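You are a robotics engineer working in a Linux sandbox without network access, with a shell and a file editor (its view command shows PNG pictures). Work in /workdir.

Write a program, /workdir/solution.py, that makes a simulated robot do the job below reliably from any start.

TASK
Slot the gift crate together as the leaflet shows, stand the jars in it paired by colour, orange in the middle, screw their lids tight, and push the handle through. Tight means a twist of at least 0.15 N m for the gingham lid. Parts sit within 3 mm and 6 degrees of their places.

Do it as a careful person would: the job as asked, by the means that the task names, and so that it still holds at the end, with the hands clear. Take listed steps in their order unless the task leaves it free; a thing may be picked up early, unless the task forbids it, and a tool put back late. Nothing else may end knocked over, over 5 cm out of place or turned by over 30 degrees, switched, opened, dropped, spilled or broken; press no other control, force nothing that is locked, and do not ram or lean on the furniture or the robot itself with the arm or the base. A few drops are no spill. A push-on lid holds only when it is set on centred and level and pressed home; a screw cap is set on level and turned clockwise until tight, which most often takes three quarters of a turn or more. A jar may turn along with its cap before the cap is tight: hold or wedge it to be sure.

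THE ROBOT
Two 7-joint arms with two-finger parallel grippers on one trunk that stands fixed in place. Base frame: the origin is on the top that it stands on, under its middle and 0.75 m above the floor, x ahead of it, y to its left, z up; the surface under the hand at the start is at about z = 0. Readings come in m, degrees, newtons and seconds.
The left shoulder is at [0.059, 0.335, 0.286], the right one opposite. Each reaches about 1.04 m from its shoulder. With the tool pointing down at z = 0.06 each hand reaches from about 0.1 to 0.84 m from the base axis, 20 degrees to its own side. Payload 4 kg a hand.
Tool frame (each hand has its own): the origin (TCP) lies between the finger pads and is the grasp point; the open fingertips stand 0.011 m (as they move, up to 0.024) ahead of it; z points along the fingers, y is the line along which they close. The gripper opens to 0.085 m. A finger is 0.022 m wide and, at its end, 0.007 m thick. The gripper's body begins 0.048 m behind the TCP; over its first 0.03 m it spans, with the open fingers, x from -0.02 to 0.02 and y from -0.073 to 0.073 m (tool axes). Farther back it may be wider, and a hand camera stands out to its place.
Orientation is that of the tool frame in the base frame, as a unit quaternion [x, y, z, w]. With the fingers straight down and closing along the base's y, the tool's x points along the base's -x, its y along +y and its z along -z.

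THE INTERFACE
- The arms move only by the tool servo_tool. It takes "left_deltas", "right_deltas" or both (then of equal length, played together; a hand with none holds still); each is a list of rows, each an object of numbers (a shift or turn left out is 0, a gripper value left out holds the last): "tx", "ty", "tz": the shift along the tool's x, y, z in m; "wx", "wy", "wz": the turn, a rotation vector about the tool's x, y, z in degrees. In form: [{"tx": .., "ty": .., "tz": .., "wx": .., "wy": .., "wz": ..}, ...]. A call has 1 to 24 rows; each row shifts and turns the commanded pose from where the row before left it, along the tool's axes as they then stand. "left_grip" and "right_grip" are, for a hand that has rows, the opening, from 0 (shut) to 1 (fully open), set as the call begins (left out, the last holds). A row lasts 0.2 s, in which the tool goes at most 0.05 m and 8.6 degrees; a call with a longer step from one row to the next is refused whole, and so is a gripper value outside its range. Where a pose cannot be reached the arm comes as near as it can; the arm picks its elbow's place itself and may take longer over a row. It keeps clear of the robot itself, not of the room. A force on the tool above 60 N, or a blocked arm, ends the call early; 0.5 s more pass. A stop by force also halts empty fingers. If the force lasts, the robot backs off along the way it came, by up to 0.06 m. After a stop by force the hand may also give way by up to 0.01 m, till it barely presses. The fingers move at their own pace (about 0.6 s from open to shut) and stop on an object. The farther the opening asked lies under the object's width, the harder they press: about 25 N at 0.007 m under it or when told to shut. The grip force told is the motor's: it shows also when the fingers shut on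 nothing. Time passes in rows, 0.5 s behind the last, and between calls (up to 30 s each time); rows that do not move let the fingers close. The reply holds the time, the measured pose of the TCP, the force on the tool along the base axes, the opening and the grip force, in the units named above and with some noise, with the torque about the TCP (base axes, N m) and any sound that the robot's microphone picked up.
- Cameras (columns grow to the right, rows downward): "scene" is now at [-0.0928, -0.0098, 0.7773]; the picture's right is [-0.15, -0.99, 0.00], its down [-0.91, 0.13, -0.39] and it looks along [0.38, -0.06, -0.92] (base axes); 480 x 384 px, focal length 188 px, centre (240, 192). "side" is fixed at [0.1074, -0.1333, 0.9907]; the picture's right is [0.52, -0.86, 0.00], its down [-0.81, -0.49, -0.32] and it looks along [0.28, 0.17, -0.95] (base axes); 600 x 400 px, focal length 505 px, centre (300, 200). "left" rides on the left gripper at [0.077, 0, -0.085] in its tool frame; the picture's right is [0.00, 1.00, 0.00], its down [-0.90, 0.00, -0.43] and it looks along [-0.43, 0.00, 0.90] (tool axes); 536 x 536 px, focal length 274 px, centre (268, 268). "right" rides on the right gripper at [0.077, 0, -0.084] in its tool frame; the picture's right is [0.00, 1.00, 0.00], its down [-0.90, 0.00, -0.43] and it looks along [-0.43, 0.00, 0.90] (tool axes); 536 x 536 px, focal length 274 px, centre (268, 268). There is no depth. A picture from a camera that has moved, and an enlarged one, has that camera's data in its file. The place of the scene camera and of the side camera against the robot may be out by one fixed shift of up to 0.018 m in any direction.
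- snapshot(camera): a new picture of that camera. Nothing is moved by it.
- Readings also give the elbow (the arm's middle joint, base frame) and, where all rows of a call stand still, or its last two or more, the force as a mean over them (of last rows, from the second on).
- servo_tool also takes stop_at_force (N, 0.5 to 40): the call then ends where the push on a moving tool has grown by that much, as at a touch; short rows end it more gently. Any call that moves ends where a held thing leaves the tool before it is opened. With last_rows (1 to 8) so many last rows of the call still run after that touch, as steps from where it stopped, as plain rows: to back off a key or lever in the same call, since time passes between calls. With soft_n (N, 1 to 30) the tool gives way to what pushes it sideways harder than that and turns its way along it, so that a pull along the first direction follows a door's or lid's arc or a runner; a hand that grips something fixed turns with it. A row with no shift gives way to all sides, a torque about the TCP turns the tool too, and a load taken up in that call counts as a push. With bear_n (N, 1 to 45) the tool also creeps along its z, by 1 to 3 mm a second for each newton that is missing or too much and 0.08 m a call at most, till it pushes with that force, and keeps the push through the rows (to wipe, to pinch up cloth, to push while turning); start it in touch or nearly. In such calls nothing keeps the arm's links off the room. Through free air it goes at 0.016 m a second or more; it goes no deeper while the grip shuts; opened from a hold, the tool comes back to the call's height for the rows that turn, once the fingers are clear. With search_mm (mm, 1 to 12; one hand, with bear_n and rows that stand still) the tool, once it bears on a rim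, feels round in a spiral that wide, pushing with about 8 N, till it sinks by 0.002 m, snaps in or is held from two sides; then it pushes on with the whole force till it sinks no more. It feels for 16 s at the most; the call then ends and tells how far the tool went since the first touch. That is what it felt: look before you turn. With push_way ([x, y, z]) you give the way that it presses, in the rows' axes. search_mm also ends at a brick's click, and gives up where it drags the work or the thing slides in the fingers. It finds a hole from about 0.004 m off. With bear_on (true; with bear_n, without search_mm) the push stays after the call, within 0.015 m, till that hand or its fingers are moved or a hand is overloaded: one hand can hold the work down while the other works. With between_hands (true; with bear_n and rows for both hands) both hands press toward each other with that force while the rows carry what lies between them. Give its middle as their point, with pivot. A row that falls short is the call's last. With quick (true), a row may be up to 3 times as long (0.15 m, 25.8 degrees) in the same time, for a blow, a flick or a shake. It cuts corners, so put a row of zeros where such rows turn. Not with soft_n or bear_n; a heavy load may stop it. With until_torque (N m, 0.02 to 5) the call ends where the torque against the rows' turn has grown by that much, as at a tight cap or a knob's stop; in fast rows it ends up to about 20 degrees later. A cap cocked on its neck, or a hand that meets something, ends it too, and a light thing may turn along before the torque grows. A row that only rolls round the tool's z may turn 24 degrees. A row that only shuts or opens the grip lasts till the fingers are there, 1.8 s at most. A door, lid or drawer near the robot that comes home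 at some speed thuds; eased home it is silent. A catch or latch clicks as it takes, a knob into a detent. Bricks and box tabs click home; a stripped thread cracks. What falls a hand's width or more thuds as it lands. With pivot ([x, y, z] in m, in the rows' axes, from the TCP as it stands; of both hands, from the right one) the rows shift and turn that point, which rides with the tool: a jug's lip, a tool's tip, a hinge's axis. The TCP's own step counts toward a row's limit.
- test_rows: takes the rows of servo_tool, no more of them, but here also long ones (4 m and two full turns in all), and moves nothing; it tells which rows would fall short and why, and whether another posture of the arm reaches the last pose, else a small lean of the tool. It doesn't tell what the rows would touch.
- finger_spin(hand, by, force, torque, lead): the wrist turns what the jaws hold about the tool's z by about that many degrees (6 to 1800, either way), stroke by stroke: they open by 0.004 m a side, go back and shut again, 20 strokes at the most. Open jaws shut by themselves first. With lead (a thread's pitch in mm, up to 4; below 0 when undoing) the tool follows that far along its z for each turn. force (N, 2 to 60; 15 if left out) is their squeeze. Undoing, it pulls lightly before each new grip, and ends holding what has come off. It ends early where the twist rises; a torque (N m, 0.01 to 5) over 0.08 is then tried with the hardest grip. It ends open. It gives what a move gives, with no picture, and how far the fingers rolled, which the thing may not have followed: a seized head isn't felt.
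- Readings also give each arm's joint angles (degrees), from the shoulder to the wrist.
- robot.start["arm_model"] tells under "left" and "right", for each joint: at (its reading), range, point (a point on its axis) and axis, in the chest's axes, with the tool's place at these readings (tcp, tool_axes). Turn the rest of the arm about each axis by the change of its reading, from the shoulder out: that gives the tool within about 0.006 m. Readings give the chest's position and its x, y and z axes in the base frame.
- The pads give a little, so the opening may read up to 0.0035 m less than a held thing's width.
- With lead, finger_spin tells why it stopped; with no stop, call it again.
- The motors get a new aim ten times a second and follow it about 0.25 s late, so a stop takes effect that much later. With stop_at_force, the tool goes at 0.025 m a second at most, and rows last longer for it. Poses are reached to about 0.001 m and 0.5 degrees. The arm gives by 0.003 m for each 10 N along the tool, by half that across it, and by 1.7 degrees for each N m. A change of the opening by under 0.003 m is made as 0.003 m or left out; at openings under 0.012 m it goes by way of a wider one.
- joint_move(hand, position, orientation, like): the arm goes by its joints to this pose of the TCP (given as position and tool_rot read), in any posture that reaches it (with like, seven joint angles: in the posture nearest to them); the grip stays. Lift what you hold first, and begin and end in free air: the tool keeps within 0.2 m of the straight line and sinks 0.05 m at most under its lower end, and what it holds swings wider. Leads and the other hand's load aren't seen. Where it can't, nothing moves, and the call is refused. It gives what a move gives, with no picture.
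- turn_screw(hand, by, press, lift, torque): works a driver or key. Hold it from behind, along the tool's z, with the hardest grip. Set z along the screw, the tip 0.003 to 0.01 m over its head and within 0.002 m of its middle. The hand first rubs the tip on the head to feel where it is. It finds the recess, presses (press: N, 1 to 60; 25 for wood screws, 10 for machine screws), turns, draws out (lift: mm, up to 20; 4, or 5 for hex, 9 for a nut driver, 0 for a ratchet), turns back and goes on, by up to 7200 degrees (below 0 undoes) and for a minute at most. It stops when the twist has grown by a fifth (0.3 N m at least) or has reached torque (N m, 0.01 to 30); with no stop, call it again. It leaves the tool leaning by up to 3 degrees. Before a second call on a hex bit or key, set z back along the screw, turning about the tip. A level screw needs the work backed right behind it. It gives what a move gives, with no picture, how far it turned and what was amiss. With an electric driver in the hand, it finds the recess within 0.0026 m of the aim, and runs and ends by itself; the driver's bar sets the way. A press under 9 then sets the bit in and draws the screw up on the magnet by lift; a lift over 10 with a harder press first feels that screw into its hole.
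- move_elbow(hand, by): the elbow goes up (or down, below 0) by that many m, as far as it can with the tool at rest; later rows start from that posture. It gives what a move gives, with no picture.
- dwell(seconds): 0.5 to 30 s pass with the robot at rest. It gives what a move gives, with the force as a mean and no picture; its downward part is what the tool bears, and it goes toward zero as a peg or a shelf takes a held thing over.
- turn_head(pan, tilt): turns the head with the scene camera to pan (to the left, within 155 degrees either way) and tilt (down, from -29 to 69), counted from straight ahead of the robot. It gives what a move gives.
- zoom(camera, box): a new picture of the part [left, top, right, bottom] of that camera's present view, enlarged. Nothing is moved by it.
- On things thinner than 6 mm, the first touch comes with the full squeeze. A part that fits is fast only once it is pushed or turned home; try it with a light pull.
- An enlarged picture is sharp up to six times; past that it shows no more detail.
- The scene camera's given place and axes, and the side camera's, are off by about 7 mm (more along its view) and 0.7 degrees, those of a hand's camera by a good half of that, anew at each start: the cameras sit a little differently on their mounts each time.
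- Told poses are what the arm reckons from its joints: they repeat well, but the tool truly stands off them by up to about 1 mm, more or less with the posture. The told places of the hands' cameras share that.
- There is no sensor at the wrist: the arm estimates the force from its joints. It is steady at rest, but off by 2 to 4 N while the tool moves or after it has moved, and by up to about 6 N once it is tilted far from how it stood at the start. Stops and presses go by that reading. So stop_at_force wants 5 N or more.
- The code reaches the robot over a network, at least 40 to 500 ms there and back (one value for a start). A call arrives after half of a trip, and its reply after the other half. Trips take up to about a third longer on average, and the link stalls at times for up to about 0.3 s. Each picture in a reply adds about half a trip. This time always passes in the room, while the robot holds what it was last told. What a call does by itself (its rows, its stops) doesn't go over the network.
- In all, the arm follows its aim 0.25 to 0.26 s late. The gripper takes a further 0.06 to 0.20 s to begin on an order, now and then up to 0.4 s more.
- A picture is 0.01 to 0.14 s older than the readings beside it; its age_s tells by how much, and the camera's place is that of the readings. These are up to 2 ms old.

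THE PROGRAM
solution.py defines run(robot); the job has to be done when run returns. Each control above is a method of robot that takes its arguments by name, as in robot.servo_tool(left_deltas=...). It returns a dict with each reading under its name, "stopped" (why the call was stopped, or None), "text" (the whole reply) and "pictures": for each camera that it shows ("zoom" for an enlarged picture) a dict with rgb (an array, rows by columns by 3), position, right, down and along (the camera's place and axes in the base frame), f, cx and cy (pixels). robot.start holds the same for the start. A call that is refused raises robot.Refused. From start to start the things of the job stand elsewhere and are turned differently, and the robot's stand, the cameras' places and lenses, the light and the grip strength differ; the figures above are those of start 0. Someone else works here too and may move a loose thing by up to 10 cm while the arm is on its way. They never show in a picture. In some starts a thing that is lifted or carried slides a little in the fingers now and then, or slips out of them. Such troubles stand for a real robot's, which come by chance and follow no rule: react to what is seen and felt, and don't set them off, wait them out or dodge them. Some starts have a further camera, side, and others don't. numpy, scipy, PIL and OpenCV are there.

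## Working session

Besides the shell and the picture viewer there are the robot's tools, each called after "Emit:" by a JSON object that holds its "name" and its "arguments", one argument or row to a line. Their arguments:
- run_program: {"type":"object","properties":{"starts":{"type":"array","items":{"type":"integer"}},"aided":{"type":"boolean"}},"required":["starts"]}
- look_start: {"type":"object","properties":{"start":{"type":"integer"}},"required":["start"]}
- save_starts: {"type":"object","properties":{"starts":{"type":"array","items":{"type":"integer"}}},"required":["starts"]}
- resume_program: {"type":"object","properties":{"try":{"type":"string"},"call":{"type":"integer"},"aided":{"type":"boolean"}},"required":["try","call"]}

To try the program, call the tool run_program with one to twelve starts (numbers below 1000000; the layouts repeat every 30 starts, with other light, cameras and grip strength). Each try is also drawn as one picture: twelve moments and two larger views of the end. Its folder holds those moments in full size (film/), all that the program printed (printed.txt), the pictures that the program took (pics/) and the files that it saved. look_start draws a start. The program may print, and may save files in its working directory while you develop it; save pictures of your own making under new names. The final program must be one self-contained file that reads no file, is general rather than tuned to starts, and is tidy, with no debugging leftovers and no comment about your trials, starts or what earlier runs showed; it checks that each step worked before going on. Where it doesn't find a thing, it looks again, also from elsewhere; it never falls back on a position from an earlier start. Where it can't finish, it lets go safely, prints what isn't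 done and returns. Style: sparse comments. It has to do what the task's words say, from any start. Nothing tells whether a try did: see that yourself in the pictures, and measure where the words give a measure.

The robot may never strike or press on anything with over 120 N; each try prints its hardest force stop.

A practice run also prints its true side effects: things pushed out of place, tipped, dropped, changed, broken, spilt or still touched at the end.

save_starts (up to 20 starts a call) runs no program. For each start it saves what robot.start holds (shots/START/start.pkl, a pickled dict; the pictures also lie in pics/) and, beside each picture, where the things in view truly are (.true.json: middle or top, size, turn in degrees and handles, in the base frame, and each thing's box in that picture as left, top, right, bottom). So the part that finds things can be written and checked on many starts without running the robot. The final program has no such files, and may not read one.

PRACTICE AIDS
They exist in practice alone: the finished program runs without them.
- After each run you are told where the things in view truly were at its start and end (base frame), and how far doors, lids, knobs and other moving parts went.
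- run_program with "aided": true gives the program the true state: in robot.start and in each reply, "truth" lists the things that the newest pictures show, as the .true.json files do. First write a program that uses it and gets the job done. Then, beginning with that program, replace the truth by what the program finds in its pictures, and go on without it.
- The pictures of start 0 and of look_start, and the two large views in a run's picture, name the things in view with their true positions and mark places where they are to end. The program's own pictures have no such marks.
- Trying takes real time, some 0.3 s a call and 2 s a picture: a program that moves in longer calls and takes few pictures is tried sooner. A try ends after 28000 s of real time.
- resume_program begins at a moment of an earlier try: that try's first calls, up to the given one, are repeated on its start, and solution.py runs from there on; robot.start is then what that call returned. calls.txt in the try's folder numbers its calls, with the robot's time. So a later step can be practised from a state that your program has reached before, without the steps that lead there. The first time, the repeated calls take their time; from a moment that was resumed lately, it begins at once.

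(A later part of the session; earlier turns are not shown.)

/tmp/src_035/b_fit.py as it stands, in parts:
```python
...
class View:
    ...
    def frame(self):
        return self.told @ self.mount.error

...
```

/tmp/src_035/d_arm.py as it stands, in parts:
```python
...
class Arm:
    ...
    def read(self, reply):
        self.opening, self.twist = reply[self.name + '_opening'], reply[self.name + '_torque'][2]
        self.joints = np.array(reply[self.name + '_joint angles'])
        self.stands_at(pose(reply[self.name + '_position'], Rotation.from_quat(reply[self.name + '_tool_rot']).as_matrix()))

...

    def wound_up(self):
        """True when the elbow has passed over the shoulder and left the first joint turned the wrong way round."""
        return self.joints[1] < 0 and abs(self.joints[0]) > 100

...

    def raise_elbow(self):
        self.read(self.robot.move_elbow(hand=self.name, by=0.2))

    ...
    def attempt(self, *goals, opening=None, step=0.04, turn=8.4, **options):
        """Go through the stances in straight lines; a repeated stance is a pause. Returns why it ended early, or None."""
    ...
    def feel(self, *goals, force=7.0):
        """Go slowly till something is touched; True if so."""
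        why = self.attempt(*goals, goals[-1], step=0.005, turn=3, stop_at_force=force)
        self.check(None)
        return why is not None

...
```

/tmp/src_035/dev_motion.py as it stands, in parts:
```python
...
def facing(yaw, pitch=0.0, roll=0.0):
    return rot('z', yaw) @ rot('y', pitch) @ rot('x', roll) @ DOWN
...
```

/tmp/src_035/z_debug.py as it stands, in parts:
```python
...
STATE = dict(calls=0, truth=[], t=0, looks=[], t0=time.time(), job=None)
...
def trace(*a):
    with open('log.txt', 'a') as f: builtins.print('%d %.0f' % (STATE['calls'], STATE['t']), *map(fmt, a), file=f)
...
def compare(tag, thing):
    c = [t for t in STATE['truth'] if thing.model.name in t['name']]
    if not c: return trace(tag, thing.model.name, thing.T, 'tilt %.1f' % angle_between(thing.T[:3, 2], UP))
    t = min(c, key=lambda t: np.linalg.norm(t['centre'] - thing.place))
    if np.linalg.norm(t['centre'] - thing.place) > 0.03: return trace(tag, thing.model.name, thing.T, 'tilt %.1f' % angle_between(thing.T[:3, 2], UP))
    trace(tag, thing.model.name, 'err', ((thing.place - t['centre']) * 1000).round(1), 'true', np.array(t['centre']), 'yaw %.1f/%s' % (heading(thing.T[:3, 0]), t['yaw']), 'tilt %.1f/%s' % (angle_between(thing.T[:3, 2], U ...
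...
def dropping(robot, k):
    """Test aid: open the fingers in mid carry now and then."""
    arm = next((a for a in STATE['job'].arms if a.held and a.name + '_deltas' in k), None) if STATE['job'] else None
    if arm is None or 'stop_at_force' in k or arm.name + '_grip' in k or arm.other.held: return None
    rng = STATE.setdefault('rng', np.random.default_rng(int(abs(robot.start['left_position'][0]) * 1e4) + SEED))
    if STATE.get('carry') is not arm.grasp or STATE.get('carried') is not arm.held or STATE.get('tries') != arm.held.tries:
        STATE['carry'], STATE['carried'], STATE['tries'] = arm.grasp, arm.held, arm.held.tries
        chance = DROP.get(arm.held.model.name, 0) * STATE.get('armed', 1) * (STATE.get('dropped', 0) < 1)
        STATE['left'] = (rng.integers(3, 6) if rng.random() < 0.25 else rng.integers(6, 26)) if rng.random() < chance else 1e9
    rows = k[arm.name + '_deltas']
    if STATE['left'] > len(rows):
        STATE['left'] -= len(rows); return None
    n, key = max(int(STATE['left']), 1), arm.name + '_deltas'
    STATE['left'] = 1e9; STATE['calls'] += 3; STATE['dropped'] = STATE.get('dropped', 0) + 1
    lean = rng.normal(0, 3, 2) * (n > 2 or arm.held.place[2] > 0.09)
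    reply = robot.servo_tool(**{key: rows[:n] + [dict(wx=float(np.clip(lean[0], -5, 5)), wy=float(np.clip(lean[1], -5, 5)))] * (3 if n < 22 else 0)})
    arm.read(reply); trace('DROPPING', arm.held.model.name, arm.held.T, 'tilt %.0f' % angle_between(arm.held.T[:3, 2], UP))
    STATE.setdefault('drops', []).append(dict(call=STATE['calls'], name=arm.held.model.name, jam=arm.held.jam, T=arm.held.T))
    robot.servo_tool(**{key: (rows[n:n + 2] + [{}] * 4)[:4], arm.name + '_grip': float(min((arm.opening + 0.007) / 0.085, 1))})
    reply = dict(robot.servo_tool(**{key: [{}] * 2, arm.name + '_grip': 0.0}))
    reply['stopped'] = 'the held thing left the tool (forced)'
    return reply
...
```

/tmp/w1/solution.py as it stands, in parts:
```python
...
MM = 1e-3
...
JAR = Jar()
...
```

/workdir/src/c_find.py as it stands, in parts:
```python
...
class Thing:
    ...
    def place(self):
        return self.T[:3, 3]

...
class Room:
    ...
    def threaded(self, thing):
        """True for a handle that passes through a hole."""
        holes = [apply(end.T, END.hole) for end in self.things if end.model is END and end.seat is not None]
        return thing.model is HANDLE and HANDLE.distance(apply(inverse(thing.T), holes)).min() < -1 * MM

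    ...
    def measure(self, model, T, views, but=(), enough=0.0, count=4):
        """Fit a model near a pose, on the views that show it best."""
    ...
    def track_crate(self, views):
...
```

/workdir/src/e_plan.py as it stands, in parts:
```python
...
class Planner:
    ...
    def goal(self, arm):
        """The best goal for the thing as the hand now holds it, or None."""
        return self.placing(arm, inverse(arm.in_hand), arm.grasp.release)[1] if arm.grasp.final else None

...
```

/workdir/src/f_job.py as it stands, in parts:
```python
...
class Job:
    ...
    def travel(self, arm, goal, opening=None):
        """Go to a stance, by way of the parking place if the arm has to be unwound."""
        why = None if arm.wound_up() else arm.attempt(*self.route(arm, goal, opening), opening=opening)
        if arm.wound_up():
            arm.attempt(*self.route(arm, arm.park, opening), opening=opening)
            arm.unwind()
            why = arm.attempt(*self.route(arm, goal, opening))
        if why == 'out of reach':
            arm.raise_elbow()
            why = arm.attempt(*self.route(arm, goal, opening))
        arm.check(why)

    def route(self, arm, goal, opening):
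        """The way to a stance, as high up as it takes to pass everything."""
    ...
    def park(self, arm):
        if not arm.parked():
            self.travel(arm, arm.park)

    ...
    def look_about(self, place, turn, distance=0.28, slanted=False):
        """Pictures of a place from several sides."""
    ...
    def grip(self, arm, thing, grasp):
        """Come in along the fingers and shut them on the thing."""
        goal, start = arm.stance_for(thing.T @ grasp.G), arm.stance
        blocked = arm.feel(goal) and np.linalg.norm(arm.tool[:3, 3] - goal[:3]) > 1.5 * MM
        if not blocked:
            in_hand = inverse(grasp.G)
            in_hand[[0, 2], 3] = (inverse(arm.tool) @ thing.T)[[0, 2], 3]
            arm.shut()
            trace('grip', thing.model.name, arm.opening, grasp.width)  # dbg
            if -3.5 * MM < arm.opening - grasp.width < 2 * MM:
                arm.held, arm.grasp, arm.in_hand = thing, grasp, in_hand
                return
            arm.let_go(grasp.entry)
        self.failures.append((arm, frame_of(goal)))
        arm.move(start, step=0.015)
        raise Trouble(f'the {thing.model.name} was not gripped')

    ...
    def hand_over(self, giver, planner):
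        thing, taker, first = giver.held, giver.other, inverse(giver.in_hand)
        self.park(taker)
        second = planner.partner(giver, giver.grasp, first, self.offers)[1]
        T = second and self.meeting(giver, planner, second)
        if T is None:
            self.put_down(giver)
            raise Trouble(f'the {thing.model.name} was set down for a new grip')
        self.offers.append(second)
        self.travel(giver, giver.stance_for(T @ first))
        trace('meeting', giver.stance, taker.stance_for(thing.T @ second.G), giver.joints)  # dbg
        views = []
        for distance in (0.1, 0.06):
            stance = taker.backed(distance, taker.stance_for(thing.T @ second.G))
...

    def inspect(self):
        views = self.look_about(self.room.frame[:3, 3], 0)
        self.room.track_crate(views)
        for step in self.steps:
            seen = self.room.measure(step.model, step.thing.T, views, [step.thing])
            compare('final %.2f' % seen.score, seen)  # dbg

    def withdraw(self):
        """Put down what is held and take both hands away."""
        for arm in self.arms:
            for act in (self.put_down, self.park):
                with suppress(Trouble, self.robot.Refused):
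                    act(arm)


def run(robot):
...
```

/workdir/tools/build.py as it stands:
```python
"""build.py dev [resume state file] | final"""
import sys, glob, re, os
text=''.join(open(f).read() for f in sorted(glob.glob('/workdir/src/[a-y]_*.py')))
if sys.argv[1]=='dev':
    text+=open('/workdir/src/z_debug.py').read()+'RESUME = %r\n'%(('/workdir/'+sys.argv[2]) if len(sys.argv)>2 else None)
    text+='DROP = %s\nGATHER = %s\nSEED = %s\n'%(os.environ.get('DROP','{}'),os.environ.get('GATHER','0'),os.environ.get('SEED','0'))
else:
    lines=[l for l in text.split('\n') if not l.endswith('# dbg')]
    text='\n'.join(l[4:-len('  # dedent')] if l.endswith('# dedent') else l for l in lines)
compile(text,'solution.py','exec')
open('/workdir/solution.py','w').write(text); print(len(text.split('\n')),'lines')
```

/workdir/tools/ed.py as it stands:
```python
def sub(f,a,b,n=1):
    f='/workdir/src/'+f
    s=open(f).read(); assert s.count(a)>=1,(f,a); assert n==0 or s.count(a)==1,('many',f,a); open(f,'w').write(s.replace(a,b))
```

```bash
cd /workdir; grep -h DROPPING runs/035*/log.txt | cut -d' ' -f4- | cut -c1-60 | tr '\n' ';'; echo; grep -B7 -A3 "was not gripped" runs/035_start23/log.txt | grep -v stock | cut -c1-150;  grep -A8 "DROPPING lid" runs/035_start23/log.txt | grep -v stock | cut -c1-200; grep -h " found " runs/035*/log.txt | cut -d' ' -f4- | cut -c1-120 | awk 'NR<=14'
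```

```text
end [380.9 167.1 246.4] y89.65 tilt 11;jar [458.3 -70.2 124.3] y-1.14 tilt 17;jar [ 506.3 -331.9   65.8] y0.48 tilt 13;jar [ 439.8 -173.2   65.2] y0.81 tilt 5;long divider [407.9 281.5 110.6] y90.07 tilt 0;end [297.4 221.4 131.9] y89.86 tilt 6;side [462.9 268.8  88.5] y89.84 tilt 0;long divider [237.5 258.6  73.8] y85.80 tilt 0;jar [428.2 -14.6 126.1] y0.28 tilt 4;jar [ 418.5 -133.2  166.9] y0.93 tilt 9;jar [322.6 -41.3 211.9] y104.69 tilt 16;lid [ 282.8 -173.4   45.9] y-0.58 tilt 13;end [335.9 102.7 132.2] y14.79 tilt 5;jar [308.6 -42.9 111.5] y0.35 tilt 5;lid [ 313.2 -108.2  163.6] y-63.55 tilt 4;long divider [407.8 282.7 139.8] y90.06 tilt 0;jar [ 437.  -249.8   95.1] y-0.30 tilt 0;jar [ 511.5 -337.   159.3] y2.31 tilt 10;handle [515.9  -0.4  82.8] y-90.00 tilt 90;short divider [484.   50.2  83. ] y85.45 tilt 0;jar [449.7 -59.8 117.9] y24.15 tilt 9;lid [ 292.2 -148.2  104.6] y-37.13 tilt 0;lid [ 392.3 -253.8  163.4] y12.33 tilt 3;lid [ 334.1 -253.8  163.8] y6.99 tilt 7;lid [372.  -42.3 109.4] y-59.82 tilt 12;handle [342.4  32.1  98.1] y-102.59 tilt 75;
295 561 === step 7 cherry jar real 604
295 561 plan direct jar 3.58 right [  0.4372  -0.2497   0.0748 -74.7408  -0.      -0.    ] 0.05
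299 570 seen jar err [-0.2  0.2 -0. ] true [ 0.437 -0.25   0.035] yaw -0.6/-90.0 tilt 0.0/0
299 570 plan direct jar 3.58 right [  0.4368  -0.2498   0.0748 -75.5613  -0.      -0.    ] 0.05
302 575 seen jar err [ 0.   0.3 -0. ] true [ 0.437 -0.25   0.035] yaw 0.0/-90.0 tilt 0.0/0
302 575 plan direct jar 3.58 right [  0.437   -0.2497   0.0748 -74.9832   0.       0.    ] 0.05
305 581   .. stopped in row 13 (right hand): the force on the tool changed by as much as was asked; the commanded  
306 582 TROUBLE the jar was not gripped
311 589 crate 0.8439 [338.8  -0.5   0.8] y0.06
311 589 plan direct jar 3.584 right [  0.5131  -0.1699   0.0748 -75.7538  -0.       0.    ] 0.05
314 593 seen jar err [ 0.3  0.1 -0. ] true [ 0.513 -0.17   0.035] yaw -0.6/-90.0 tilt 0.0/0
739 1308 DROPPING lid [ 313.2 -108.2  163.6] y-63.55 tilt 4
739 1314   .. the held thing left the tool (forced) (heard: thud, thud, thud) 
739 1314 TROUBLE the right arm was stopped: the held thing left the tool (forced)
744 1320 crate 0.8185 [340.   -0.    1.1] y0.10
758 1346 found lid ((None [0.669 0.241 0.001] 0.38 15) (None [ 0.312 -0.004  0.08 ] 0.34 133))
758 1346 plan direct lid 41.72 right [  0.3615  -0.2501   0.0375 -30.1062   0.       0.    ] 0.056
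761 1370 seen lid [ 361.2 -249.5   14.5] y-0.11 tilt 0.0
761 1370 plan direct lid 1.721 right [  0.3612  -0.2495   0.0375 -30.1123   0.       0.    ] 0.056
end ((None [0.507 0.437 0.063] 0.38 4) (None [0.274 0.459 0.064] 0.32 3))
end ((None [0.348 0.22  0.072] 0.89 2) (None [0.56  0.415 0.055] 0.31 8))
jar ((apricot [ 0.49  -0.037  0.04 ] 0.77 79) (grape [ 0.502 -0.278  0.045] 0.39 5))
jar ((grape [ 0.502 -0.333  0.035] 0.86 0) (apricot [ 0.295 -0.324  0.035] 0.52 0))
jar ((grape [ 0.441 -0.22   0.031] 0.77 90))
long divider ((None [0.37  0.282 0.022] 0.92 139) (None [0.661 0.309 0.015] 0.41 0))
end ((None [0.341 0.225 0.041] 0.91 90))
side ((None [0.465 0.273 0.036] 0.87 5) (None [0.667 0.292 0.002] 0.32 89))
long divider ((None [0.237 0.255 0.015] 0.84 0) (None [0.255 0.246 0.018] 0.54 174))
jar ((grape [ 0.436 -0.172  0.035] 0.88 0) (cherry [ 0.428 -0.018  0.046] 0.86 1) (apricot [0.611 0.191 0.026] 0.44 0))
jar ((cherry [ 0.409 -0.125  0.041] 0.8 26))
jar ((grape [ 0.651 -0.317  0.022] 0.77 90) (apricot [ 0.569 -0.052  0.026] 0.43 0))
jar ((grape [ 0.312 -0.053  0.061] 0.81 37) (apricot [0.595 0.184 0.027] 0.37 5))
lid ((None [ 0.247 -0.267  0.013] 0.89 24) (None [ 0.281 -0.176  0.014] 0.8 0))
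```

```bash
cd /workdir; for f in runs/0{2[5-9],3[0-5]}*/log.txt; do awk -v f=$f '/ grip /{g=$2; n=$4} /left the tool/ && /  \.\./ && !/forced/{print substr(f,6,12), $1, n, "dt", $2-g, $NF}' $f; done | head -30; grep -h "in row" runs/03[1-5]*/log.txt | grep -c "force on the tool"; grep -h -B3 "not gripped" runs/03[1-5]*/log.txt | grep -e "  \.\." -e " grip " | cut -c1-100
```

```text
028_start1/l 86 end dt 1 o
028_start1/l 395 lid dt 3 measured
028_start1/l 644 lid dt 160 measured
028_start1/l 655 lid dt 183 measured
028_start1/l 668 lid dt 211 measured
028_start13/ 352 end dt 350 o
028_start7/l 332 jar dt 1 measured
031_start3/l 188 long dt 1 o
033_start1/l 211 short dt 5 o
033_start16/ 446 lid dt 7 measured
033_start41/ 63 end dt 4 o
034_start22/ 63 end dt 3 o
035_start22/ 587 jar dt 3 measured
446
525 855 grip lid 0 0.042
360 694 grip jar 0 0.036
468 890   .. stopped in row 13 (right hand): the force on the tool changed by as much as was asked; 
330 610 grip lid 0 0.042
488 904 grip jar 0 0.036
332 570 grip lid 0 0.042
305 581   .. stopped in row 13 (right hand): the force on the tool changed by as much as was asked; 
```

```bash
cd /workdir; cat > tools/e1.py <<'EOF'
from ed import sub
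s=open('/workdir/src/d_arm.py').read()
a,b=s.index('    def wound_up('),s.index('    def raise_elbow')
s=s[:a]+'''    def wound_up(self, goal):
        """True when the shoulder's joints are turned the wrong way round, or the wrist's are for an upright goal."""
        return self.joints[1] < 0 and abs(self.joints[0]) > 100 or self.joints[5] < 0 and np.hypot(*goal[4:]) < 30

    def unwind(self):
        """From the parking place, stand the upper arm upright and turn the joints back."""
        stance = np.r_[self.shoulder[:2] + [0.32, 0], 0.3, self.park[3:]] if self.joints[1] < 0 else self.park
        self.attempt(stance)
        self.raise_elbow()
        trace('unwind', self.name, self.joints)  # dbg
        if self.tool[2, 3] > 0.25:
            with suppress(self.robot.Refused):
                self.read(self.robot.joint_move(hand=self.name, position=stance[:3].tolist(), like=[0, 0, 0, 100, 0, 70, 70],
                                                orientation=Rotation.from_matrix(facing(*stance[3:])).as_quat().tolist()))
                self.stance = stance
        trace('unwound', self.name, self.joints)  # dbg

'''+s[b:]
open('/workdir/src/d_arm.py','w').write(s)
sub('f_job.py',"""        why = None if arm.wound_up() else arm.attempt(*self.route(arm, goal, opening), opening=opening)
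        if arm.wound_up():
""","""        why = None if arm.wound_up(goal) else arm.attempt(*self.route(arm, goal, opening), opening=opening)
        if arm.wound_up(arm.park if why == 'out of reach' else goal):
""")
sub('f_job.py',"""        self.park(taker)
        second = planner""","""        self.park(taker)
        if giver.wound_up(giver.park):
            self.park(giver)
        second = planner""")
sub('f_job.py',"blocked = arm.feel(goal) and np.linalg.norm(arm.tool[:3, 3] - goal[:3]) > 1.5 * MM","blocked = all(arm.feel(goal, force=force) and np.linalg.norm(arm.tool[:3, 3] - goal[:3]) > 1.5 * MM for force in (7, 5.5))")
s=open('/workdir/src/f_job.py').read()
a,b=s.index('    def inspect('),s.index('    def withdraw')
s=s[:a]+'''    def inspect(self):
        """Look the crate over; a step whose part is not seen in its place counts as not done. Jars hide under their lids."""
        doubts = [step for step in self.steps if step.model is not JAR]
        for turn in (0, 45):
            views = self.look_about(self.room.frame[:3, 3], turn, slanted=turn > 0) if doubts else []
            if views and self.room.track_crate(views[:3]):
                for step in list(doubts):
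                    seen = self.room.measure(step.model, step.thing.T, views, [step.thing])
                    compare('final %.2f' % seen.score, seen)  # dbg
                    if seen.score > 0.45 and np.linalg.norm(seen.place - step.thing.place) < 4 * MM:
                        doubts.remove(step)
        for step in doubts:
            step.done = False

'''+s[b:]
open('/workdir/src/f_job.py','w').write(s)
sub('z_debug.py',"lean = rng.normal(0, 3, 2) * (n > 2 or arm.held.place[2] > 0.09)","lean = rng.normal(0, 3, 2) * (n > 2 or arm.held.place[2] > 0.09) * (not STATE['job'].room.threaded(arm.held))")
sub('z_debug.py',"    reply = dict(robot.servo_tool(**{key: [{}] * 2, arm.name + '_grip': 0.0}))","    reply = dict(robot.servo_tool(**{key: [{}] * 2, arm.name + '_grip': 0.0 if not STATE['job'].room.threaded(arm.held) else 0.3}))")
EOF
cd tools; python3 e1.py; cd ..; grep -h "joint angles" -A0 /dev/null; grep " l .* \[.*\]" runs/035_start10/drift.txt | awk '$5>200' | tail -3 | cut -c1-140; python3 tools/build.py dev
```

```text
1001 l - 17 459 [] [ 0.1  0.  -1.6  0.1  0.1  0.3] [ 29.  40. -13.  84.  10.  58. -25.]
1012 l H 11 284 [] [ 0.2  0.8 -0.6  0.2  0.2  0.1] [-33.  11. -43. 124.  10.  49.  75.]
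1086 l - 17 465 [] [ 0.6  1.1 -0.2  0.1 -0.2 -0.1] [-40.  19. -37.  83.  11.  82.  73.]
2576 lines
```

Emit:
{"name": "run_program", "arguments": {
  "starts": [120,121,122,123,124,125,126,127,128,129,131,133]
}}

```text
start 120: the program ran to its end; ended at 1566 s after 928 calls; force stops 0; side effects: none; picture: runs/037_start120/film.png
truly, at the start (base frame, m): crate end middle [0.348, 0.22, 0.072], turned -90.0 degrees; crate side middle [0.515, 0.27, 0.028], turned -90.0 degrees; short divider middle [0.21, 0.05, 0.015], turned -120.0 degrees; crate end middle [0.292, 0.22, 0.072], turned -90.0 degrees; crate side middle [0.463, 0.27, 0.028], turned -90.0 degrees; short divider middle [0.568, -0.056, 0.004], turned -87.0 degrees; long divider middle [0.224, 0.283, 0.009], turned -76.0 degrees; little cherry jam jar middle [0.513, -0.17, 0.035], turned -90.0 degrees; little cherry jam jar middle [0.437, -0.25, 0.035], turned -90.0 degrees; little apricot jam jar middle [0.513, -0.25, 0.035], turned -90.0 degrees; little apricot jam jar middle [0.437, -0.33, 0.035], turned -90.0 degrees; little grape jam jar middle [0.513, -0.33, 0.035], turned -90.0 degrees; little grape jam jar middle [0.437, -0.17, 0.035], turned -90.0 degrees; crate handle middle [0.515, 0.0, 0.023], turned 0.0 degrees; gingham lid middle [0.361, -0.17, 0.015], turned -90.0 degrees; gingham lid middle [0.194, -0.117, 0.006], turned -24.0 degrees
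truly, at the end (base frame, m): crate end middle [0.338, -0.086, 0.073], turned -1.0 degrees; crate side middle [0.396, -0.003, 0.04], turned -91.0 degrees; short divider middle [0.34, -0.029, 0.036], turned -2.0 degrees; crate end middle [0.341, 0.083, 0.073], turned 179.0 degrees; crate side middle [0.283, 0.0, 0.04], turned -91.0 degrees; short divider middle [0.34, 0.027, 0.036], turned -1.0 degrees; long divider middle [0.34, -0.001, 0.036], turned -90.0 degrees; little cherry jam jar middle [0.312, 0.056, 0.047], turned -91.0 degrees; little cherry jam jar middle [0.369, 0.054, 0.047], turned -91.0 degrees; little apricot jam jar middle [0.368, 0.0, 0.047], turned -88.0 degrees; little apricot jam jar middle [0.312, 0.001, 0.047], turned 179.0 degrees; little grape jam jar middle [0.368, -0.057, 0.047], turned 0.0 degrees; little grape jam jar middle [0.312, -0.056, 0.047], turned -90.0 degrees; crate handle middle [0.339, -0.001, 0.12], turned -30.0 degrees; gingham lid middle [0.312, 0.001, 0.071], turned 179.0 degrees; gingham lid middle [0.368, -0.057, 0.071], turned 91.0 degrees
The crate is packed.

start 121: the program ran to its end; ended at 1565 s after 963 calls; force stops 0; side effects: none; picture: runs/037_start121/film.png
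truly, at the start (base frame, m): crate end middle [0.348, 0.22, 0.072], turned -90.0 degrees; crate side middle [0.515, 0.27, 0.028], turned -90.0 degrees; short divider middle [0.455, 0.07, 0.024], turned -90.0 degrees; crate end middle [0.292, 0.22, 0.072], turned -90.0 degrees; crate side middle [0.463, 0.27, 0.028], turned -90.0 degrees; short divider middle [0.455, -0.07, 0.024], turned -90.0 degrees; long divider middle [0.408, 0.27, 0.024], turned -90.0 degrees; little cherry jam jar middle [0.513, -0.17, 0.035], turned -90.0 degrees; little cherry jam jar middle [0.437, -0.25, 0.035], turned -90.0 degrees; little apricot jam jar middle [0.513, -0.25, 0.035], turned -90.0 degrees; little apricot jam jar middle [0.437, -0.33, 0.035], turned -90.0 degrees; little grape jam jar middle [0.57, -0.338, 0.031], turned -118.0 degrees; little grape jam jar middle [0.437, -0.17, 0.035], turned -90.0 degrees; crate handle middle [0.515, 0.0, 0.023], turned 0.0 degrees; gingham lid middle [0.361, -0.17, 0.015], turned -90.0 degrees; gingham lid middle [0.185, -0.085, 0.006], turned -119.0 degrees
truly, at the end (base frame, m): crate end middle [0.341, 0.085, 0.073], turned 180.0 degrees; crate side middle [0.285, 0.001, 0.04], turned -90.0 degrees; short divider middle [0.342, 0.029, 0.036], turned 179.0 degrees; crate end middle [0.341, -0.084, 0.073], turned 180.0 degrees; crate side middle [0.397, 0.0, 0.04], turned -90.0 degrees; short divider middle [0.342, -0.027, 0.036], turned 179.0 degrees; long divider middle [0.342, 0.001, 0.036], turned -89.0 degrees; little cherry jam jar middle [0.312, 0.056, 0.047], turned -90.0 degrees; little cherry jam jar middle [0.37, 0.057, 0.047], turned -89.0 degrees; little apricot jam jar middle [0.369, 0.002, 0.047], turned -178.0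 degrees; little apricot jam jar middle [0.313, 0.002, 0.047], turned 1.0 degrees; little grape jam jar middle [0.37, -0.056, 0.047], turned -91.0 degrees; little grape jam jar middle [0.313, -0.055, 0.047], turned -90.0 degrees; crate handle middle [0.341, 0.0, 0.12], turned 2.0 degrees; gingham lid middle [0.369, 0.002, 0.071], turned 137.0 degrees; gingham lid middle [0.313, 0.002, 0.071], turned 46.0 degrees
apricot lid: the lid was not gripped
The crate is packed.

start 122: the program ran to its end; ended at 1714 s after 955 calls; force stops 0; side effects: none; picture: runs/037_start122/film.png
truly, at the start (base frame, m): crate end middle [0.348, 0.22, 0.072], turned -90.0 degrees; crate side middle [0.515, 0.27, 0.028], turned -90.0 degrees; short divider middle [0.207, 0.137, 0.015], turned 98.0 degrees; crate end middle [0.292, 0.22, 0.072], turned -90.0 degrees; crate side middle [0.463, 0.27, 0.028], turned -90.0 degrees; short divider middle [0.455, -0.07, 0.024], turned -90.0 degrees; long divider middle [0.408, 0.27, 0.024], turned -90.0 degrees; little cherry jam jar middle [0.535, -0.19, 0.035], turned 116.0 degrees; little cherry jam jar middle [0.437, -0.25, 0.035], turned -90.0 degrees; little apricot jam jar middle [0.612, -0.32, 0.026], turned -132.0 degrees; little apricot jam jar middle [0.437, -0.33, 0.035], turned -90.0 degrees; little grape jam jar middle [0.513, -0.33, 0.035], turned -90.0 degrees; little grape jam jar middle [0.437, -0.17, 0.035], turned -90.0 degrees; crate handle middle [0.515, 0.0, 0.023], turned 0.0 degrees; gingham lid middle [0.361, -0.17, 0.015], turned -90.0 degrees; gingham lid middle [0.256, -0.157, 0.015], turned 28.0 degrees
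truly, at the end (base frame, m): crate end middle [0.341, 0.084, 0.073], turned -180.0 degrees; crate side middle [0.284, 0.0, 0.04], turned -90.0 degrees; short divider middle [0.34, 0.029, 0.036], turned -180.0 degrees; crate end middle [0.34, -0.084, 0.073], turned 0.0 degrees; crate side middle [0.397, 0.0, 0.04], turned -90.0 degrees; short divider middle [0.341, -0.027, 0.036], turned -3.0 degrees; long divider middle [0.341, 0.001, 0.036], turned -89.0 degrees; little cherry jam jar middle [0.313, 0.056, 0.047], turned 89.0 degrees; little cherry jam jar middle [0.37, 0.055, 0.047], turned -89.0 degrees; little apricot jam jar middle [0.314, 0.001, 0.047], turned 179.0 degrees; little apricot jam jar middle [0.369, 0.002, 0.047], turned -87.0 degrees; little grape jam jar middle [0.37, -0.056, 0.047], turned -1.0 degrees; little grape jam jar middle [0.311, -0.056, 0.047], turned 93.0 degrees; crate handle middle [0.34, -0.001, 0.12], turned -4.0 degrees; gingham lid middle [0.314, 0.001, 0.071], turned 104.0 degrees; gingham lid middle [0.369, 0.002, 0.071], turned -42.0 degrees
grape lid: the lid was set down for a new grip
The crate is packed.

start 123: the program ran to its end; ended at 1454 s after 652 calls; force stops 0; side effects: gc lid4 is still touched; picture: runs/037_start123/film.png
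truly, at the start (base frame, m): crate end middle [0.348, 0.22, 0.072], turned -90.0 degrees; crate side middle [0.515, 0.27, 0.028], turned -90.0 degrees; short divider middle [0.227, 0.051, 0.015], turned -72.0 degrees; crate end middle [0.292, 0.22, 0.072], turned -90.0 degrees; crate side middle [0.463, 0.27, 0.028], turned -90.0 degrees; short divider middle [0.455, -0.07, 0.024], turned -90.0 degrees; long divider middle [0.408, 0.27, 0.024], turned -90.0 degrees; little cherry jam jar middle [0.522, -0.184, 0.035], turned 3.0 degrees; little cherry jam jar middle [0.437, -0.25, 0.035], turned -90.0 degrees; little apricot jam jar middle [0.507, -0.259, 0.035], turned 92.0 degrees; little apricot jam jar middle [0.437, -0.33, 0.035], turned -90.0 degrees; little grape jam jar middle [0.513, -0.33, 0.035], turned -90.0 degrees; little grape jam jar middle [0.437, -0.17, 0.035], turned -90.0 degrees; crate handle middle [0.515, 0.0, 0.023], turned 0.0 degrees; gingham lid middle [0.361, -0.17, 0.015], turned -90.0 degrees; gingham lid middle [0.207, -0.107, 0.006], turned 61.0 degrees
truly, at the end (base frame, m): crate end middle [0.34, 0.084, 0.073], turned 180.0 degrees; crate side middle [0.284, 0.0, 0.04], turned -90.0 degrees; short divider middle [0.34, 0.027, 0.036], turned 177.0 degrees; crate end middle [0.34, -0.084, 0.073], turned -180.0 degrees; crate side middle [0.397, 0.0, 0.04], turned -90.0 degrees; short divider middle [0.341, -0.029, 0.036], turned 0.0 degrees; long divider middle [0.341, -0.001, 0.036], turned -88.0 degrees; little cherry jam jar middle [0.31, 0.056, 0.047], turned 0.0 degrees; little cherry jam jar middle [0.368, 0.055, 0.047], turned -89.0 degrees; little apricot jam jar middle [0.368, -0.002, 0.047], turned 88.0 degrees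; little apricot jam jar middle [0.313, 0.0, 0.047], turned -90.0 degrees; little grape jam jar middle [0.37, -0.056, 0.047], turned 0.0 degrees; little grape jam jar middle [0.313, -0.055, 0.047], turned -90.0 degrees; crate handle middle [0.515, 0.0, 0.023], turned 0.0 degrees; gingham lid middle [0.361, -0.17, 0.015], turned -90.0 degrees; gingham lid middle [0.368, 0.055, 0.071], turned 30.0 degrees
cherry lid: the cherry lid is not in its place
cherry lid: the cherry lid is not where it was
cherry lid: the lid catches
cherry lid: the lid catches
cherry lid: the lid catches
cherry lid: no room to set the lid down
cherry lid: no room to set the lid down
cherry lid: no room to set the lid down
cherry lid: no room to set the lid down
cherry lid: no room to set the lid down
Stopped: the cherry lid would not go in
Not done: cherry lid, apricot lid, apricot lid, grape lid, grape lid, handle

start 124: the program ran to its end; ended at 1707 s after 960 calls; force stops 0; side effects: none; picture: runs/037_start124/film.png
truly, at the start (base frame, m): crate end middle [0.348, 0.22, 0.072], turned -90.0 degrees; crate side middle [0.515, 0.27, 0.028], turned -90.0 degrees; short divider middle [0.455, 0.07, 0.024], turned -90.0 degrees; crate end middle [0.292, 0.22, 0.072], turned -90.0 degrees; crate side middle [0.463, 0.27, 0.028], turned -90.0 degrees; short divider middle [0.455, -0.07, 0.024], turned -90.0 degrees; long divider middle [0.408, 0.27, 0.024], turned -90.0 degrees; little cherry jam jar middle [0.513, -0.17, 0.035], turned -90.0 degrees; little cherry jam jar middle [0.437, -0.25, 0.035], turned -90.0 degrees; little apricot jam jar middle [0.533, -0.238, 0.035], turned -67.0 degrees; little apricot jam jar middle [0.437, -0.33, 0.035],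 turned -90.0 degrees; little grape jam jar middle [0.513, -0.33, 0.035], turned -90.0 degrees; little grape jam jar middle [0.437, -0.17, 0.035], turned -90.0 degrees; crate handle middle [0.515, 0.0, 0.023], turned 0.0 degrees; gingham lid middle [0.36, -0.155, 0.015], turned -143.0 degrees; gingham lid middle [0.196, -0.176, 0.006], turned 12.0 degrees
truly, at the end (base frame, m): crate end middle [0.34, -0.084, 0.073], turned 0.0 degrees; crate side middle [0.284, 0.0, 0.04], turned -90.0 degrees; short divider middle [0.341, 0.028, 0.036], turned 180.0 degrees; crate end middle [0.341, 0.084, 0.073], turned 180.0 degrees; crate side middle [0.397, 0.0, 0.04], turned -90.0 degrees; short divider middle [0.341, -0.028, 0.036], turned -1.0 degrees; long divider middle [0.341, 0.0, 0.036], turned -89.0 degrees; little cherry jam jar middle [0.312, 0.056, 0.047], turned 180.0 degrees; little cherry jam jar middle [0.37, 0.056, 0.047], turned -89.0 degrees; little apricot jam jar middle [0.368, 0.001, 0.047], turned -88.0 degrees; little apricot jam jar middle [0.313, 0.002, 0.047], turned 0.0 degrees; little grape jam jar middle [0.369, -0.056, 0.047], turned 0.0 degrees; little grape jam jar middle [0.313, -0.055, 0.047], turned -89.0 degrees; crate handle middle [0.34, 0.0, 0.12], turned 0.0 degrees; gingham lid middle [0.369, -0.056, 0.071], turned 166.0 degrees; gingham lid middle [0.313, -0.055, 0.071], turned -44.0 degrees
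apricot lid: the lid was not gripped
The crate is packed.

start 125: the program ran to its end; ended at 982 s after 533 calls; force stops 0; side effects: none; picture: runs/037_start125/film.png
truly, at the start (base frame, m): crate end middle [0.348, 0.22, 0.072], turned -90.0 degrees; crate side middle [0.515, 0.27, 0.028], turned -90.0 degrees; short divider middle [0.417, 0.121, 0.024], turned 177.0 degrees; crate end middle [0.292, 0.22, 0.072], turned -90.0 degrees; crate side middle [0.463, 0.27, 0.028], turned -90.0 degrees; short divider middle [0.455, -0.07, 0.024], turned -90.0 degrees; long divider middle [0.408, 0.27, 0.024], turned -90.0 degrees; little cherry jam jar middle [0.514, -0.189, 0.035], turned 79.0 degrees; little cherry jam jar middle [0.437, -0.25, 0.035], turned -90.0 degrees; little apricot jam jar middle [0.513, -0.25, 0.035], turned -90.0 degrees; little apricot jam jar middle [0.437, -0.33, 0.035], turned -90.0 degrees; little grape jam jar middle [0.513, -0.33, 0.035], turned -90.0 degrees; little grape jam jar middle [0.437, -0.17, 0.035], turned -90.0 degrees; crate handle middle [0.515, 0.0, 0.023], turned 0.0 degrees; gingham lid middle [0.361, -0.17, 0.015], turned -90.0 degrees; gingham lid middle [0.276, -0.142, 0.015], turned -72.0 degrees
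truly, at the end (base frame, m): crate end middle [0.341, -0.084, 0.073], turned -179.0 degrees; crate side middle [0.397, 0.001, 0.04], turned -90.0 degrees; short divider middle [0.341, -0.029, 0.036], turned 0.0 degrees; crate end middle [0.341, 0.084, 0.073], turned -179.0 degrees; crate side middle [0.284, 0.0, 0.04], turned -90.0 degrees; short divider middle [0.34, 0.027, 0.036], turned 178.0 degrees; long divider middle [0.34, -0.001, 0.036], turned -88.0 degrees; little cherry jam jar middle [0.369, 0.055, 0.047], turned -89.0 degrees; little cherry jam jar middle [0.311, 0.056, 0.047], turned -90.0 degrees; little apricot jam jar middle [0.369, -0.001, 0.047], turned -92.0 degrees; little apricot jam jar middle [0.313, 0.001, 0.047], turned 0.0 degrees; little grape jam jar middle [0.369, -0.057, 0.047], turned -1.0 degrees; little grape jam jar middle [0.313, -0.057, 0.047], turned -91.0 degrees; crate handle middle [0.515, 0.0, 0.023], turned 0.0 degrees; gingham lid middle [0.361, -0.17, 0.015], turned -90.0 degrees; gingham lid middle [0.276, -0.142, 0.015], turned -72.0 degrees
cherry jar: the jar was not gripped
cherry lid: the fingers do not get round the lid
cherry lid: no room to turn the lid
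cherry lid: no room to turn the lid
cherry lid: no room to turn the lid
cherry lid: no room to turn the lid
cherry lid: no room to turn the lid
cherry lid: no room to turn the lid
cherry lid: no room to turn the lid
cherry lid: no room to turn the lid
cherry lid: no room to turn the lid
Stopped: the cherry lid would not go in
Not done: cherry lid, cherry lid, apricot lid, apricot lid, grape lid, grape lid, handle

start 126: the program ran to its end; ended at 1692 s after 963 calls; force stops 0; side effects: none; picture: runs/037_start126/film.png
truly, at the start (base frame, m): crate end middle [0.348, 0.22, 0.072], turned -90.0 degrees; crate side middle [0.515, 0.27, 0.028], turned -90.0 degrees; short divider middle [0.177, 0.142, 0.015], turned 21.0 degrees; crate end middle [0.292, 0.22, 0.072], turned -90.0 degrees; crate side middle [0.463, 0.27, 0.028], turned -90.0 degrees; short divider middle [0.385, -0.122, 0.024], turned 3.0 degrees; long divider middle [0.408, 0.27, 0.024], turned -90.0 degrees; little cherry jam jar middle [0.532, -0.198, 0.035], turned 91.0 degrees; little cherry jam jar middle [0.437, -0.25, 0.035], turned -90.0 degrees; little apricot jam jar middle [0.608, -0.316, 0.026], turned 179.0 degrees; little apricot jam jar middle [0.437, -0.33, 0.035], turned -90.0 degrees; little grape jam jar middle [0.513, -0.33, 0.035], turned -90.0 degrees; little grape jam jar middle [0.437, -0.17, 0.035], turned -90.0 degrees; crate handle middle [0.515, 0.0, 0.023], turned 0.0 degrees; gingham lid middle [0.361, -0.17, 0.015], turned -90.0 degrees; gingham lid middle [0.251, -0.176, 0.015], turned 83.0 degrees
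truly, at the end (base frame, m): crate end middle [0.337, -0.085, 0.073], turned -2.0 degrees; crate side middle [0.285, 0.001, 0.04], turned -93.0 degrees; short divider middle [0.343, 0.027, 0.036], turned -1.0 degrees; crate end middle [0.345, 0.083, 0.073], turned 178.0 degrees; crate side middle [0.397, -0.004, 0.04], turned -93.0 degrees; short divider middle [0.341, -0.029, 0.036], turned 177.0 degrees; long divider middle [0.342, -0.001, 0.036], turned -92.0 degrees; little cherry jam jar middle [0.315, 0.056, 0.047], turned 179.0 degrees; little cherry jam jar middle [0.374, 0.054, 0.047], turned -92.0 degrees; little apricot jam jar middle [0.315, 0.001, 0.047], turned 86.0 degrees; little apricot jam jar middle [0.37, 0.0, 0.047], turned -89.0 degrees; little grape jam jar middle [0.369, -0.056, 0.047], turned -3.0 degrees; little grape jam jar middle [0.31, -0.054, 0.047], turned -93.0 degrees; crate handle middle [0.342, -0.002, 0.12], turned -3.0 degrees; gingham lid middle [0.315, 0.001, 0.071], turned 102.0 degrees; gingham lid middle [0.315, 0.056, 0.071], turned -33.0 degrees
apricot jar: the right arm was stopped: stopped in row 3 (right hand): the held thing left the tool; the commanded pose is now the measured one
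The crate is packed.

start 127: the program ran to its end; ended at 1774 s after 911 calls; force stops 0; side effects: none; picture: runs/037_start127/film.png
truly, at the start (base frame, m): crate end middle [0.348, 0.22, 0.072], turned -90.0 degrees; crate side middle [0.515, 0.27, 0.028], turned -90.0 degrees; short divider middle [0.455, 0.07, 0.024], turned -90.0 degrees; crate end middle [0.292, 0.22, 0.072], turned -90.0 degrees; crate side middle [0.463, 0.27, 0.028], turned -90.0 degrees; short divider middle [0.455, -0.07, 0.024], turned -90.0 degrees; long divider middle [0.408, 0.27, 0.024], turned -90.0 degrees; little cherry jam jar middle [0.513, -0.162, 0.035], turned -33.0 degrees; little cherry jam jar middle [0.453, -0.226, 0.035], turned 0.0 degrees; little apricot jam jar middle [0.513, -0.25, 0.035], turned -90.0 degrees; little apricot jam jar middle [0.437, -0.33, 0.035], turned -90.0 degrees; little grape jam jar middle [0.577, -0.329, 0.03], turned -165.0 degrees; little grape jam jar middle [0.437, -0.17, 0.035], turned -90.0 degrees; crate handle middle [0.515, 0.0, 0.023], turned 0.0 degrees; gingham lid middle [0.361, -0.17, 0.015], turned -90.0 degrees; gingham lid middle [0.242, -0.194, 0.012], turned -113.0 degrees
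truly, at the end (base frame, m): crate end middle [0.34, -0.084, 0.073], turned -180.0 degrees; crate side middle [0.284, -0.001, 0.04], turned -90.0 degrees; short divider middle [0.34, -0.028, 0.036], turned -1.0 degrees; crate end middle [0.34, 0.084, 0.073], turned -180.0 degrees; crate side middle [0.396, 0.0, 0.04], turned -90.0 degrees; short divider middle [0.34, 0.028, 0.036], turned 0.0 degrees; long divider middle [0.34, 0.0, 0.036], turned -89.0 degrees; little cherry jam jar middle [0.369, 0.057, 0.047], turned -89.0 degrees; little cherry jam jar middle [0.312, 0.056, 0.047], turned 0.0 degrees; little apricot jam jar middle [0.368, 0.002, 0.047], turned -88.0 degrees; little apricot jam jar middle [0.312, 0.001, 0.047], turned -90.0 degrees; little grape jam jar middle [0.31, -0.056, 0.047], turned 178.0 degrees; little grape jam jar middle [0.368, -0.055, 0.047], turned 1.0 degrees; crate handle middle [0.34, 0.0, 0.12], turned -1.0 degrees; gingham lid middle [0.312, 0.056, 0.071], turned 150.0 degrees; gingham lid middle [0.31, -0.056, 0.071], turned 166.0 degrees
apricot jar: the right arm was stopped: stopped in row 4 (right hand): the held thing left the tool; the commanded pose is now the measured one
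The crate is packed.

start 128: the program ran to its end; ended at 1522 s after 938 calls; force stops 0; side effects: none; picture: runs/037_start128/film.png
truly, at the start (base frame, m): crate end middle [0.348, 0.22, 0.072], turned -90.0 degrees; crate side middle [0.515, 0.27, 0.028], turned -90.0 degrees; short divider middle [0.481, 0.015, 0.024], turned -87.0 degrees; crate end middle [0.292, 0.22, 0.072], turned -90.0 degrees; crate side middle [0.463, 0.27, 0.028], turned -90.0 degrees; short divider middle [0.455, -0.07, 0.024], turned -90.0 degrees; long divider middle [0.408, 0.27, 0.024], turned -90.0 degrees; little cherry jam jar middle [0.524, -0.173, 0.035], turned 44.0 degrees; little cherry jam jar middle [0.437, -0.25, 0.035], turned -90.0 degrees; little apricot jam jar middle [0.513, -0.25, 0.035], turned -90.0 degrees; little apricot jam jar middle [0.437, -0.33, 0.035], turned -90.0 degrees; little grape jam jar middle [0.513, -0.33, 0.035], turned -90.0 degrees; little grape jam jar middle [0.437, -0.17, 0.035], turned -90.0 degrees; crate handle middle [0.515, 0.0, 0.023], turned 0.0 degrees; gingham lid middle [0.361, -0.17, 0.015], turned -90.0 degrees; gingham lid middle [0.202, -0.049, 0.006], turned -28.0 degrees
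truly, at the end (base frame, m): crate end middle [0.341, 0.084, 0.073], turned 180.0 degrees; crate side middle [0.284, 0.001, 0.04], turned -90.0 degrees; short divider middle [0.341, -0.027, 0.036], turned -3.0 degrees; crate end middle [0.341, -0.084, 0.073], turned 180.0 degrees; crate side middle [0.397, 0.001, 0.04], turned -90.0 degrees; short divider middle [0.34, 0.029, 0.036], turned 2.0 degrees; long divider middle [0.34, 0.001, 0.036], turned -88.0 degrees; little cherry jam jar middle [0.37, 0.057, 0.047], turned 2.0 degrees; little cherry jam jar middle [0.312, 0.057, 0.047], turned 0.0 degrees; little apricot jam jar middle [0.368, 0.003, 0.047], turned 2.0 degrees; little apricot jam jar middle [0.312, 0.001, 0.047], turned 90.0 degrees; little grape jam jar middle [0.37, -0.056, 0.047], turned 0.0 degrees; little grape jam jar middle [0.312, -0.055, 0.047], turned -93.0 degrees; crate handle middle [0.341, 0.0, 0.12], turned 0.0 degrees; gingham lid middle [0.37, -0.056, 0.071], turned -118.0 degrees; gingham lid middle [0.312, 0.057, 0.071], turned 120.0 degrees
The crate is packed.

start 129: the program ran to its end; ended at 1485 s after 932 calls; force stops 0; side effects: none; picture: runs/037_start129/film.png
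truly, at the start (base frame, m): crate end middle [0.348, 0.22, 0.072], turned -90.0 degrees; crate side middle [0.515, 0.27, 0.028], turned -90.0 degrees; short divider middle [0.243, 0.156, 0.015], turned -90.0 degrees; crate end middle [0.292, 0.22, 0.072], turned -90.0 degrees; crate side middle [0.463, 0.27, 0.028], turned -90.0 degrees; short divider middle [0.455, -0.07, 0.024], turned -90.0 degrees; long divider middle [0.408, 0.27, 0.024], turned -90.0 degrees; little cherry jam jar middle [0.504, -0.176, 0.035], turned -36.0 degrees; little cherry jam jar middle [0.437, -0.25, 0.035], turned -90.0 degrees; little apricot jam jar middle [0.513, -0.25, 0.035], turned -90.0 degrees; little apricot jam jar middle [0.437, -0.33, 0.035], turned -90.0 degrees; little grape jam jar middle [0.513, -0.33, 0.035], turned -90.0 degrees; little grape jam jar middle [0.437, -0.17, 0.035], turned -90.0 degrees; crate handle middle [0.515, 0.0, 0.023], turned 0.0 degrees; gingham lid middle [0.361, -0.17, 0.015], turned -90.0 degrees; gingham lid middle [0.262, -0.172, 0.015], turned -3.0 degrees
truly, at the end (base frame, m): crate end middle [0.34, -0.084, 0.073], turned 0.0 degrees; crate side middle [0.284, -0.001, 0.04], turned -90.0 degrees; short divider middle [0.34, 0.027, 0.036], turned -179.0 degrees; crate end middle [0.34, 0.081, 0.073], turned 180.0 degrees; crate side middle [0.396, -0.001, 0.04], turned -90.0 degrees; short divider middle [0.34, -0.029, 0.036], turned 179.0 degrees; long divider middle [0.34, -0.001, 0.036], turned -89.0 degrees; little cherry jam jar middle [0.312, 0.056, 0.047], turned 0.0 degrees; little cherry jam jar middle [0.37, 0.056, 0.047], turned -90.0 degrees; little apricot jam jar middle [0.368, 0.002, 0.047], turned -89.0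 degrees; little apricot jam jar middle [0.313, 0.001, 0.047], turned -91.0 degrees; little grape jam jar middle [0.369, -0.057, 0.047], turned -1.0 degrees; little grape jam jar middle [0.31, -0.056, 0.047], turned -88.0 degrees; crate handle middle [0.34, 0.0, 0.12], turned 55.0 degrees; gingham lid middle [0.369, -0.057, 0.071], turned 106.0 degrees; gingham lid middle [0.313, 0.001, 0.071], turned 120.0 degrees
cherry jar: the jar was not gripped
Not done: apricot lid

start 131: the program ran to its end; ended at 1720 s after 962 calls; force stops 0; side effects: none; picture: runs/037_start131/film.png
truly, at the start (base frame, m): crate end middle [0.348, 0.22, 0.072], turned -90.0 degrees; crate side middle [0.515, 0.27, 0.028], turned -90.0 degrees; short divider middle [0.455, 0.07, 0.024], turned -90.0 degrees; crate end middle [0.292, 0.22, 0.072], turned -90.0 degrees; crate side middle [0.463, 0.27, 0.028], turned -90.0 degrees; short divider middle [0.455, -0.07, 0.024], turned -90.0 degrees; long divider middle [0.318, 0.328, 0.024], turned -179.0 degrees; little cherry jam jar middle [0.512, -0.145, 0.035], turned -105.0 degrees; little cherry jam jar middle [0.434, -0.234, 0.035], turned 71.0 degrees; little apricot jam jar middle [0.518, -0.214, 0.035], turned 13.0 degrees; little apricot jam jar middle [0.437, -0.33, 0.035], turned -90.0 degrees; little grape jam jar middle [0.513, -0.33, 0.035], turned -90.0 degrees; little grape jam jar middle [0.437, -0.17, 0.035], turned -90.0 degrees; crate handle middle [0.515, 0.0, 0.023], turned 0.0 degrees; gingham lid middle [0.361, -0.17, 0.015], turned -90.0 degrees; gingham lid middle [0.238, -0.185, 0.011], turned -57.0 degrees
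truly, at the end (base frame, m): crate end middle [0.342, 0.086, 0.073], turned 179.0 degrees; crate side middle [0.286, 0.001, 0.04], turned -91.0 degrees; short divider middle [0.342, 0.029, 0.036], turned -180.0 degrees; crate end middle [0.34, -0.084, 0.073], turned 179.0 degrees; crate side middle [0.398, 0.0, 0.04], turned -91.0 degrees; short divider middle [0.342, -0.027, 0.036], turned 178.0 degrees; long divider middle [0.342, 0.001, 0.036], turned 91.0 degrees; little cherry jam jar middle [0.314, 0.057, 0.047], turned 179.0 degrees; little cherry jam jar middle [0.372, 0.056, 0.047], turned -179.0 degrees; little apricot jam jar middle [0.37, 0.003, 0.047], turned 3.0 degrees; little apricot jam jar middle [0.314, 0.003, 0.047], turned -1.0 degrees; little grape jam jar middle [0.371, -0.055, 0.047], turned -1.0 degrees; little grape jam jar middle [0.314, -0.054, 0.047], turned -90.0 degrees; crate handle middle [0.341, 0.0, 0.12], turned 48.0 degrees; gingham lid middle [0.37, 0.003, 0.071], turned 95.0 degrees; gingham lid middle [0.314, -0.054, 0.071], turned -120.0 degrees
apricot lid: the apricot lid is not in its place
apricot lid: the apricot lid is not where it was
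The crate is packed.

start 133: the program ran to its end; ended at 1189 s after 619 calls; force stops 0; side effects: none; picture: runs/037_start133/film.png
truly, at the start (base frame, m): crate end middle [0.348, 0.22, 0.072], turned -90.0 degrees; crate side middle [0.515, 0.27, 0.028], turned -90.0 degrees; short divider middle [0.489, 0.098, 0.013], turned 74.0 degrees; crate end middle [0.292, 0.22, 0.072], turned -90.0 degrees; crate side middle [0.463, 0.27, 0.028], turned -90.0 degrees; short divider middle [0.566, -0.028, 0.004], turned -89.0 degrees; long divider middle [0.408, 0.27, 0.024], turned -90.0 degrees; little cherry jam jar middle [0.531, -0.182, 0.035], turned 145.0 degrees; little cherry jam jar middle [0.437, -0.25, 0.035], turned -90.0 degrees; little apricot jam jar middle [0.513, -0.25, 0.035], turned -90.0 degrees; little apricot jam jar middle [0.437, -0.33, 0.035], turned -90.0 degrees; little grape jam jar middle [0.616, -0.339, 0.026], turned -100.0 degrees; little grape jam jar middle [0.437, -0.17, 0.035], turned -90.0 degrees; crate handle middle [0.515, 0.0, 0.023], turned 0.0 degrees; gingham lid middle [0.361, -0.17, 0.015], turned -90.0 degrees; gingham lid middle [0.244, -0.169, 0.013], turned 164.0 degrees
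truly, at the end (base frame, m): crate end middle [0.289, -0.06, 0.073], turned 156.0 degrees; crate side middle [0.273, 0.04, 0.041], turned -115.0 degrees; short divider middle [0.314, -0.01, 0.036], turned -27.0 degrees; crate end middle [0.361, 0.094, 0.075], turned 156.0 degrees; crate side middle [0.377, -0.006, 0.041], turned -115.0 degrees; short divider middle [0.334, 0.041, 0.037], turned 149.0 degrees; long divider middle [0.324, 0.016, 0.036], turned -111.0 degrees; little cherry jam jar middle [0.321, 0.081, 0.047], turned 66.0 degrees; little cherry jam jar middle [0.372, 0.055, 0.047], turned -157.0 degrees; little apricot jam jar middle [0.349, 0.001, 0.047], turned -117.0 degrees; little apricot jam jar middle [0.299, 0.027, 0.047], turned 156.0 degrees; little grape jam jar middle [0.328, -0.047, 0.047], turned -25.0 degrees; little grape jam jar middle [0.279, -0.025, 0.047], turned -113.0 degrees; crate handle middle [0.515, 0.0, 0.023], turned 0.0 degrees; gingham lid middle [0.361, -0.17, 0.015], turned -90.0 degrees; gingham lid middle [0.244, -0.169, 0.012], turned 164.0 degrees
cherry lid: the crate is not where it was
cherry lid: the crate is not where it was
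cherry lid: the crate is not where it was
cherry lid: the crate is not where it was
cherry lid: the crate is not where it was
cherry lid: the crate is not where it was
cherry lid: the crate is not where it was
cherry lid: the crate is not where it was
cherry lid: the crate is not where it was
cherry lid: the crate is not where it was
Stopped: the cherry lid would not go in
Not done: cherry lid, cherry lid, apricot lid, apricot lid, grape lid, grape lid, handle
```

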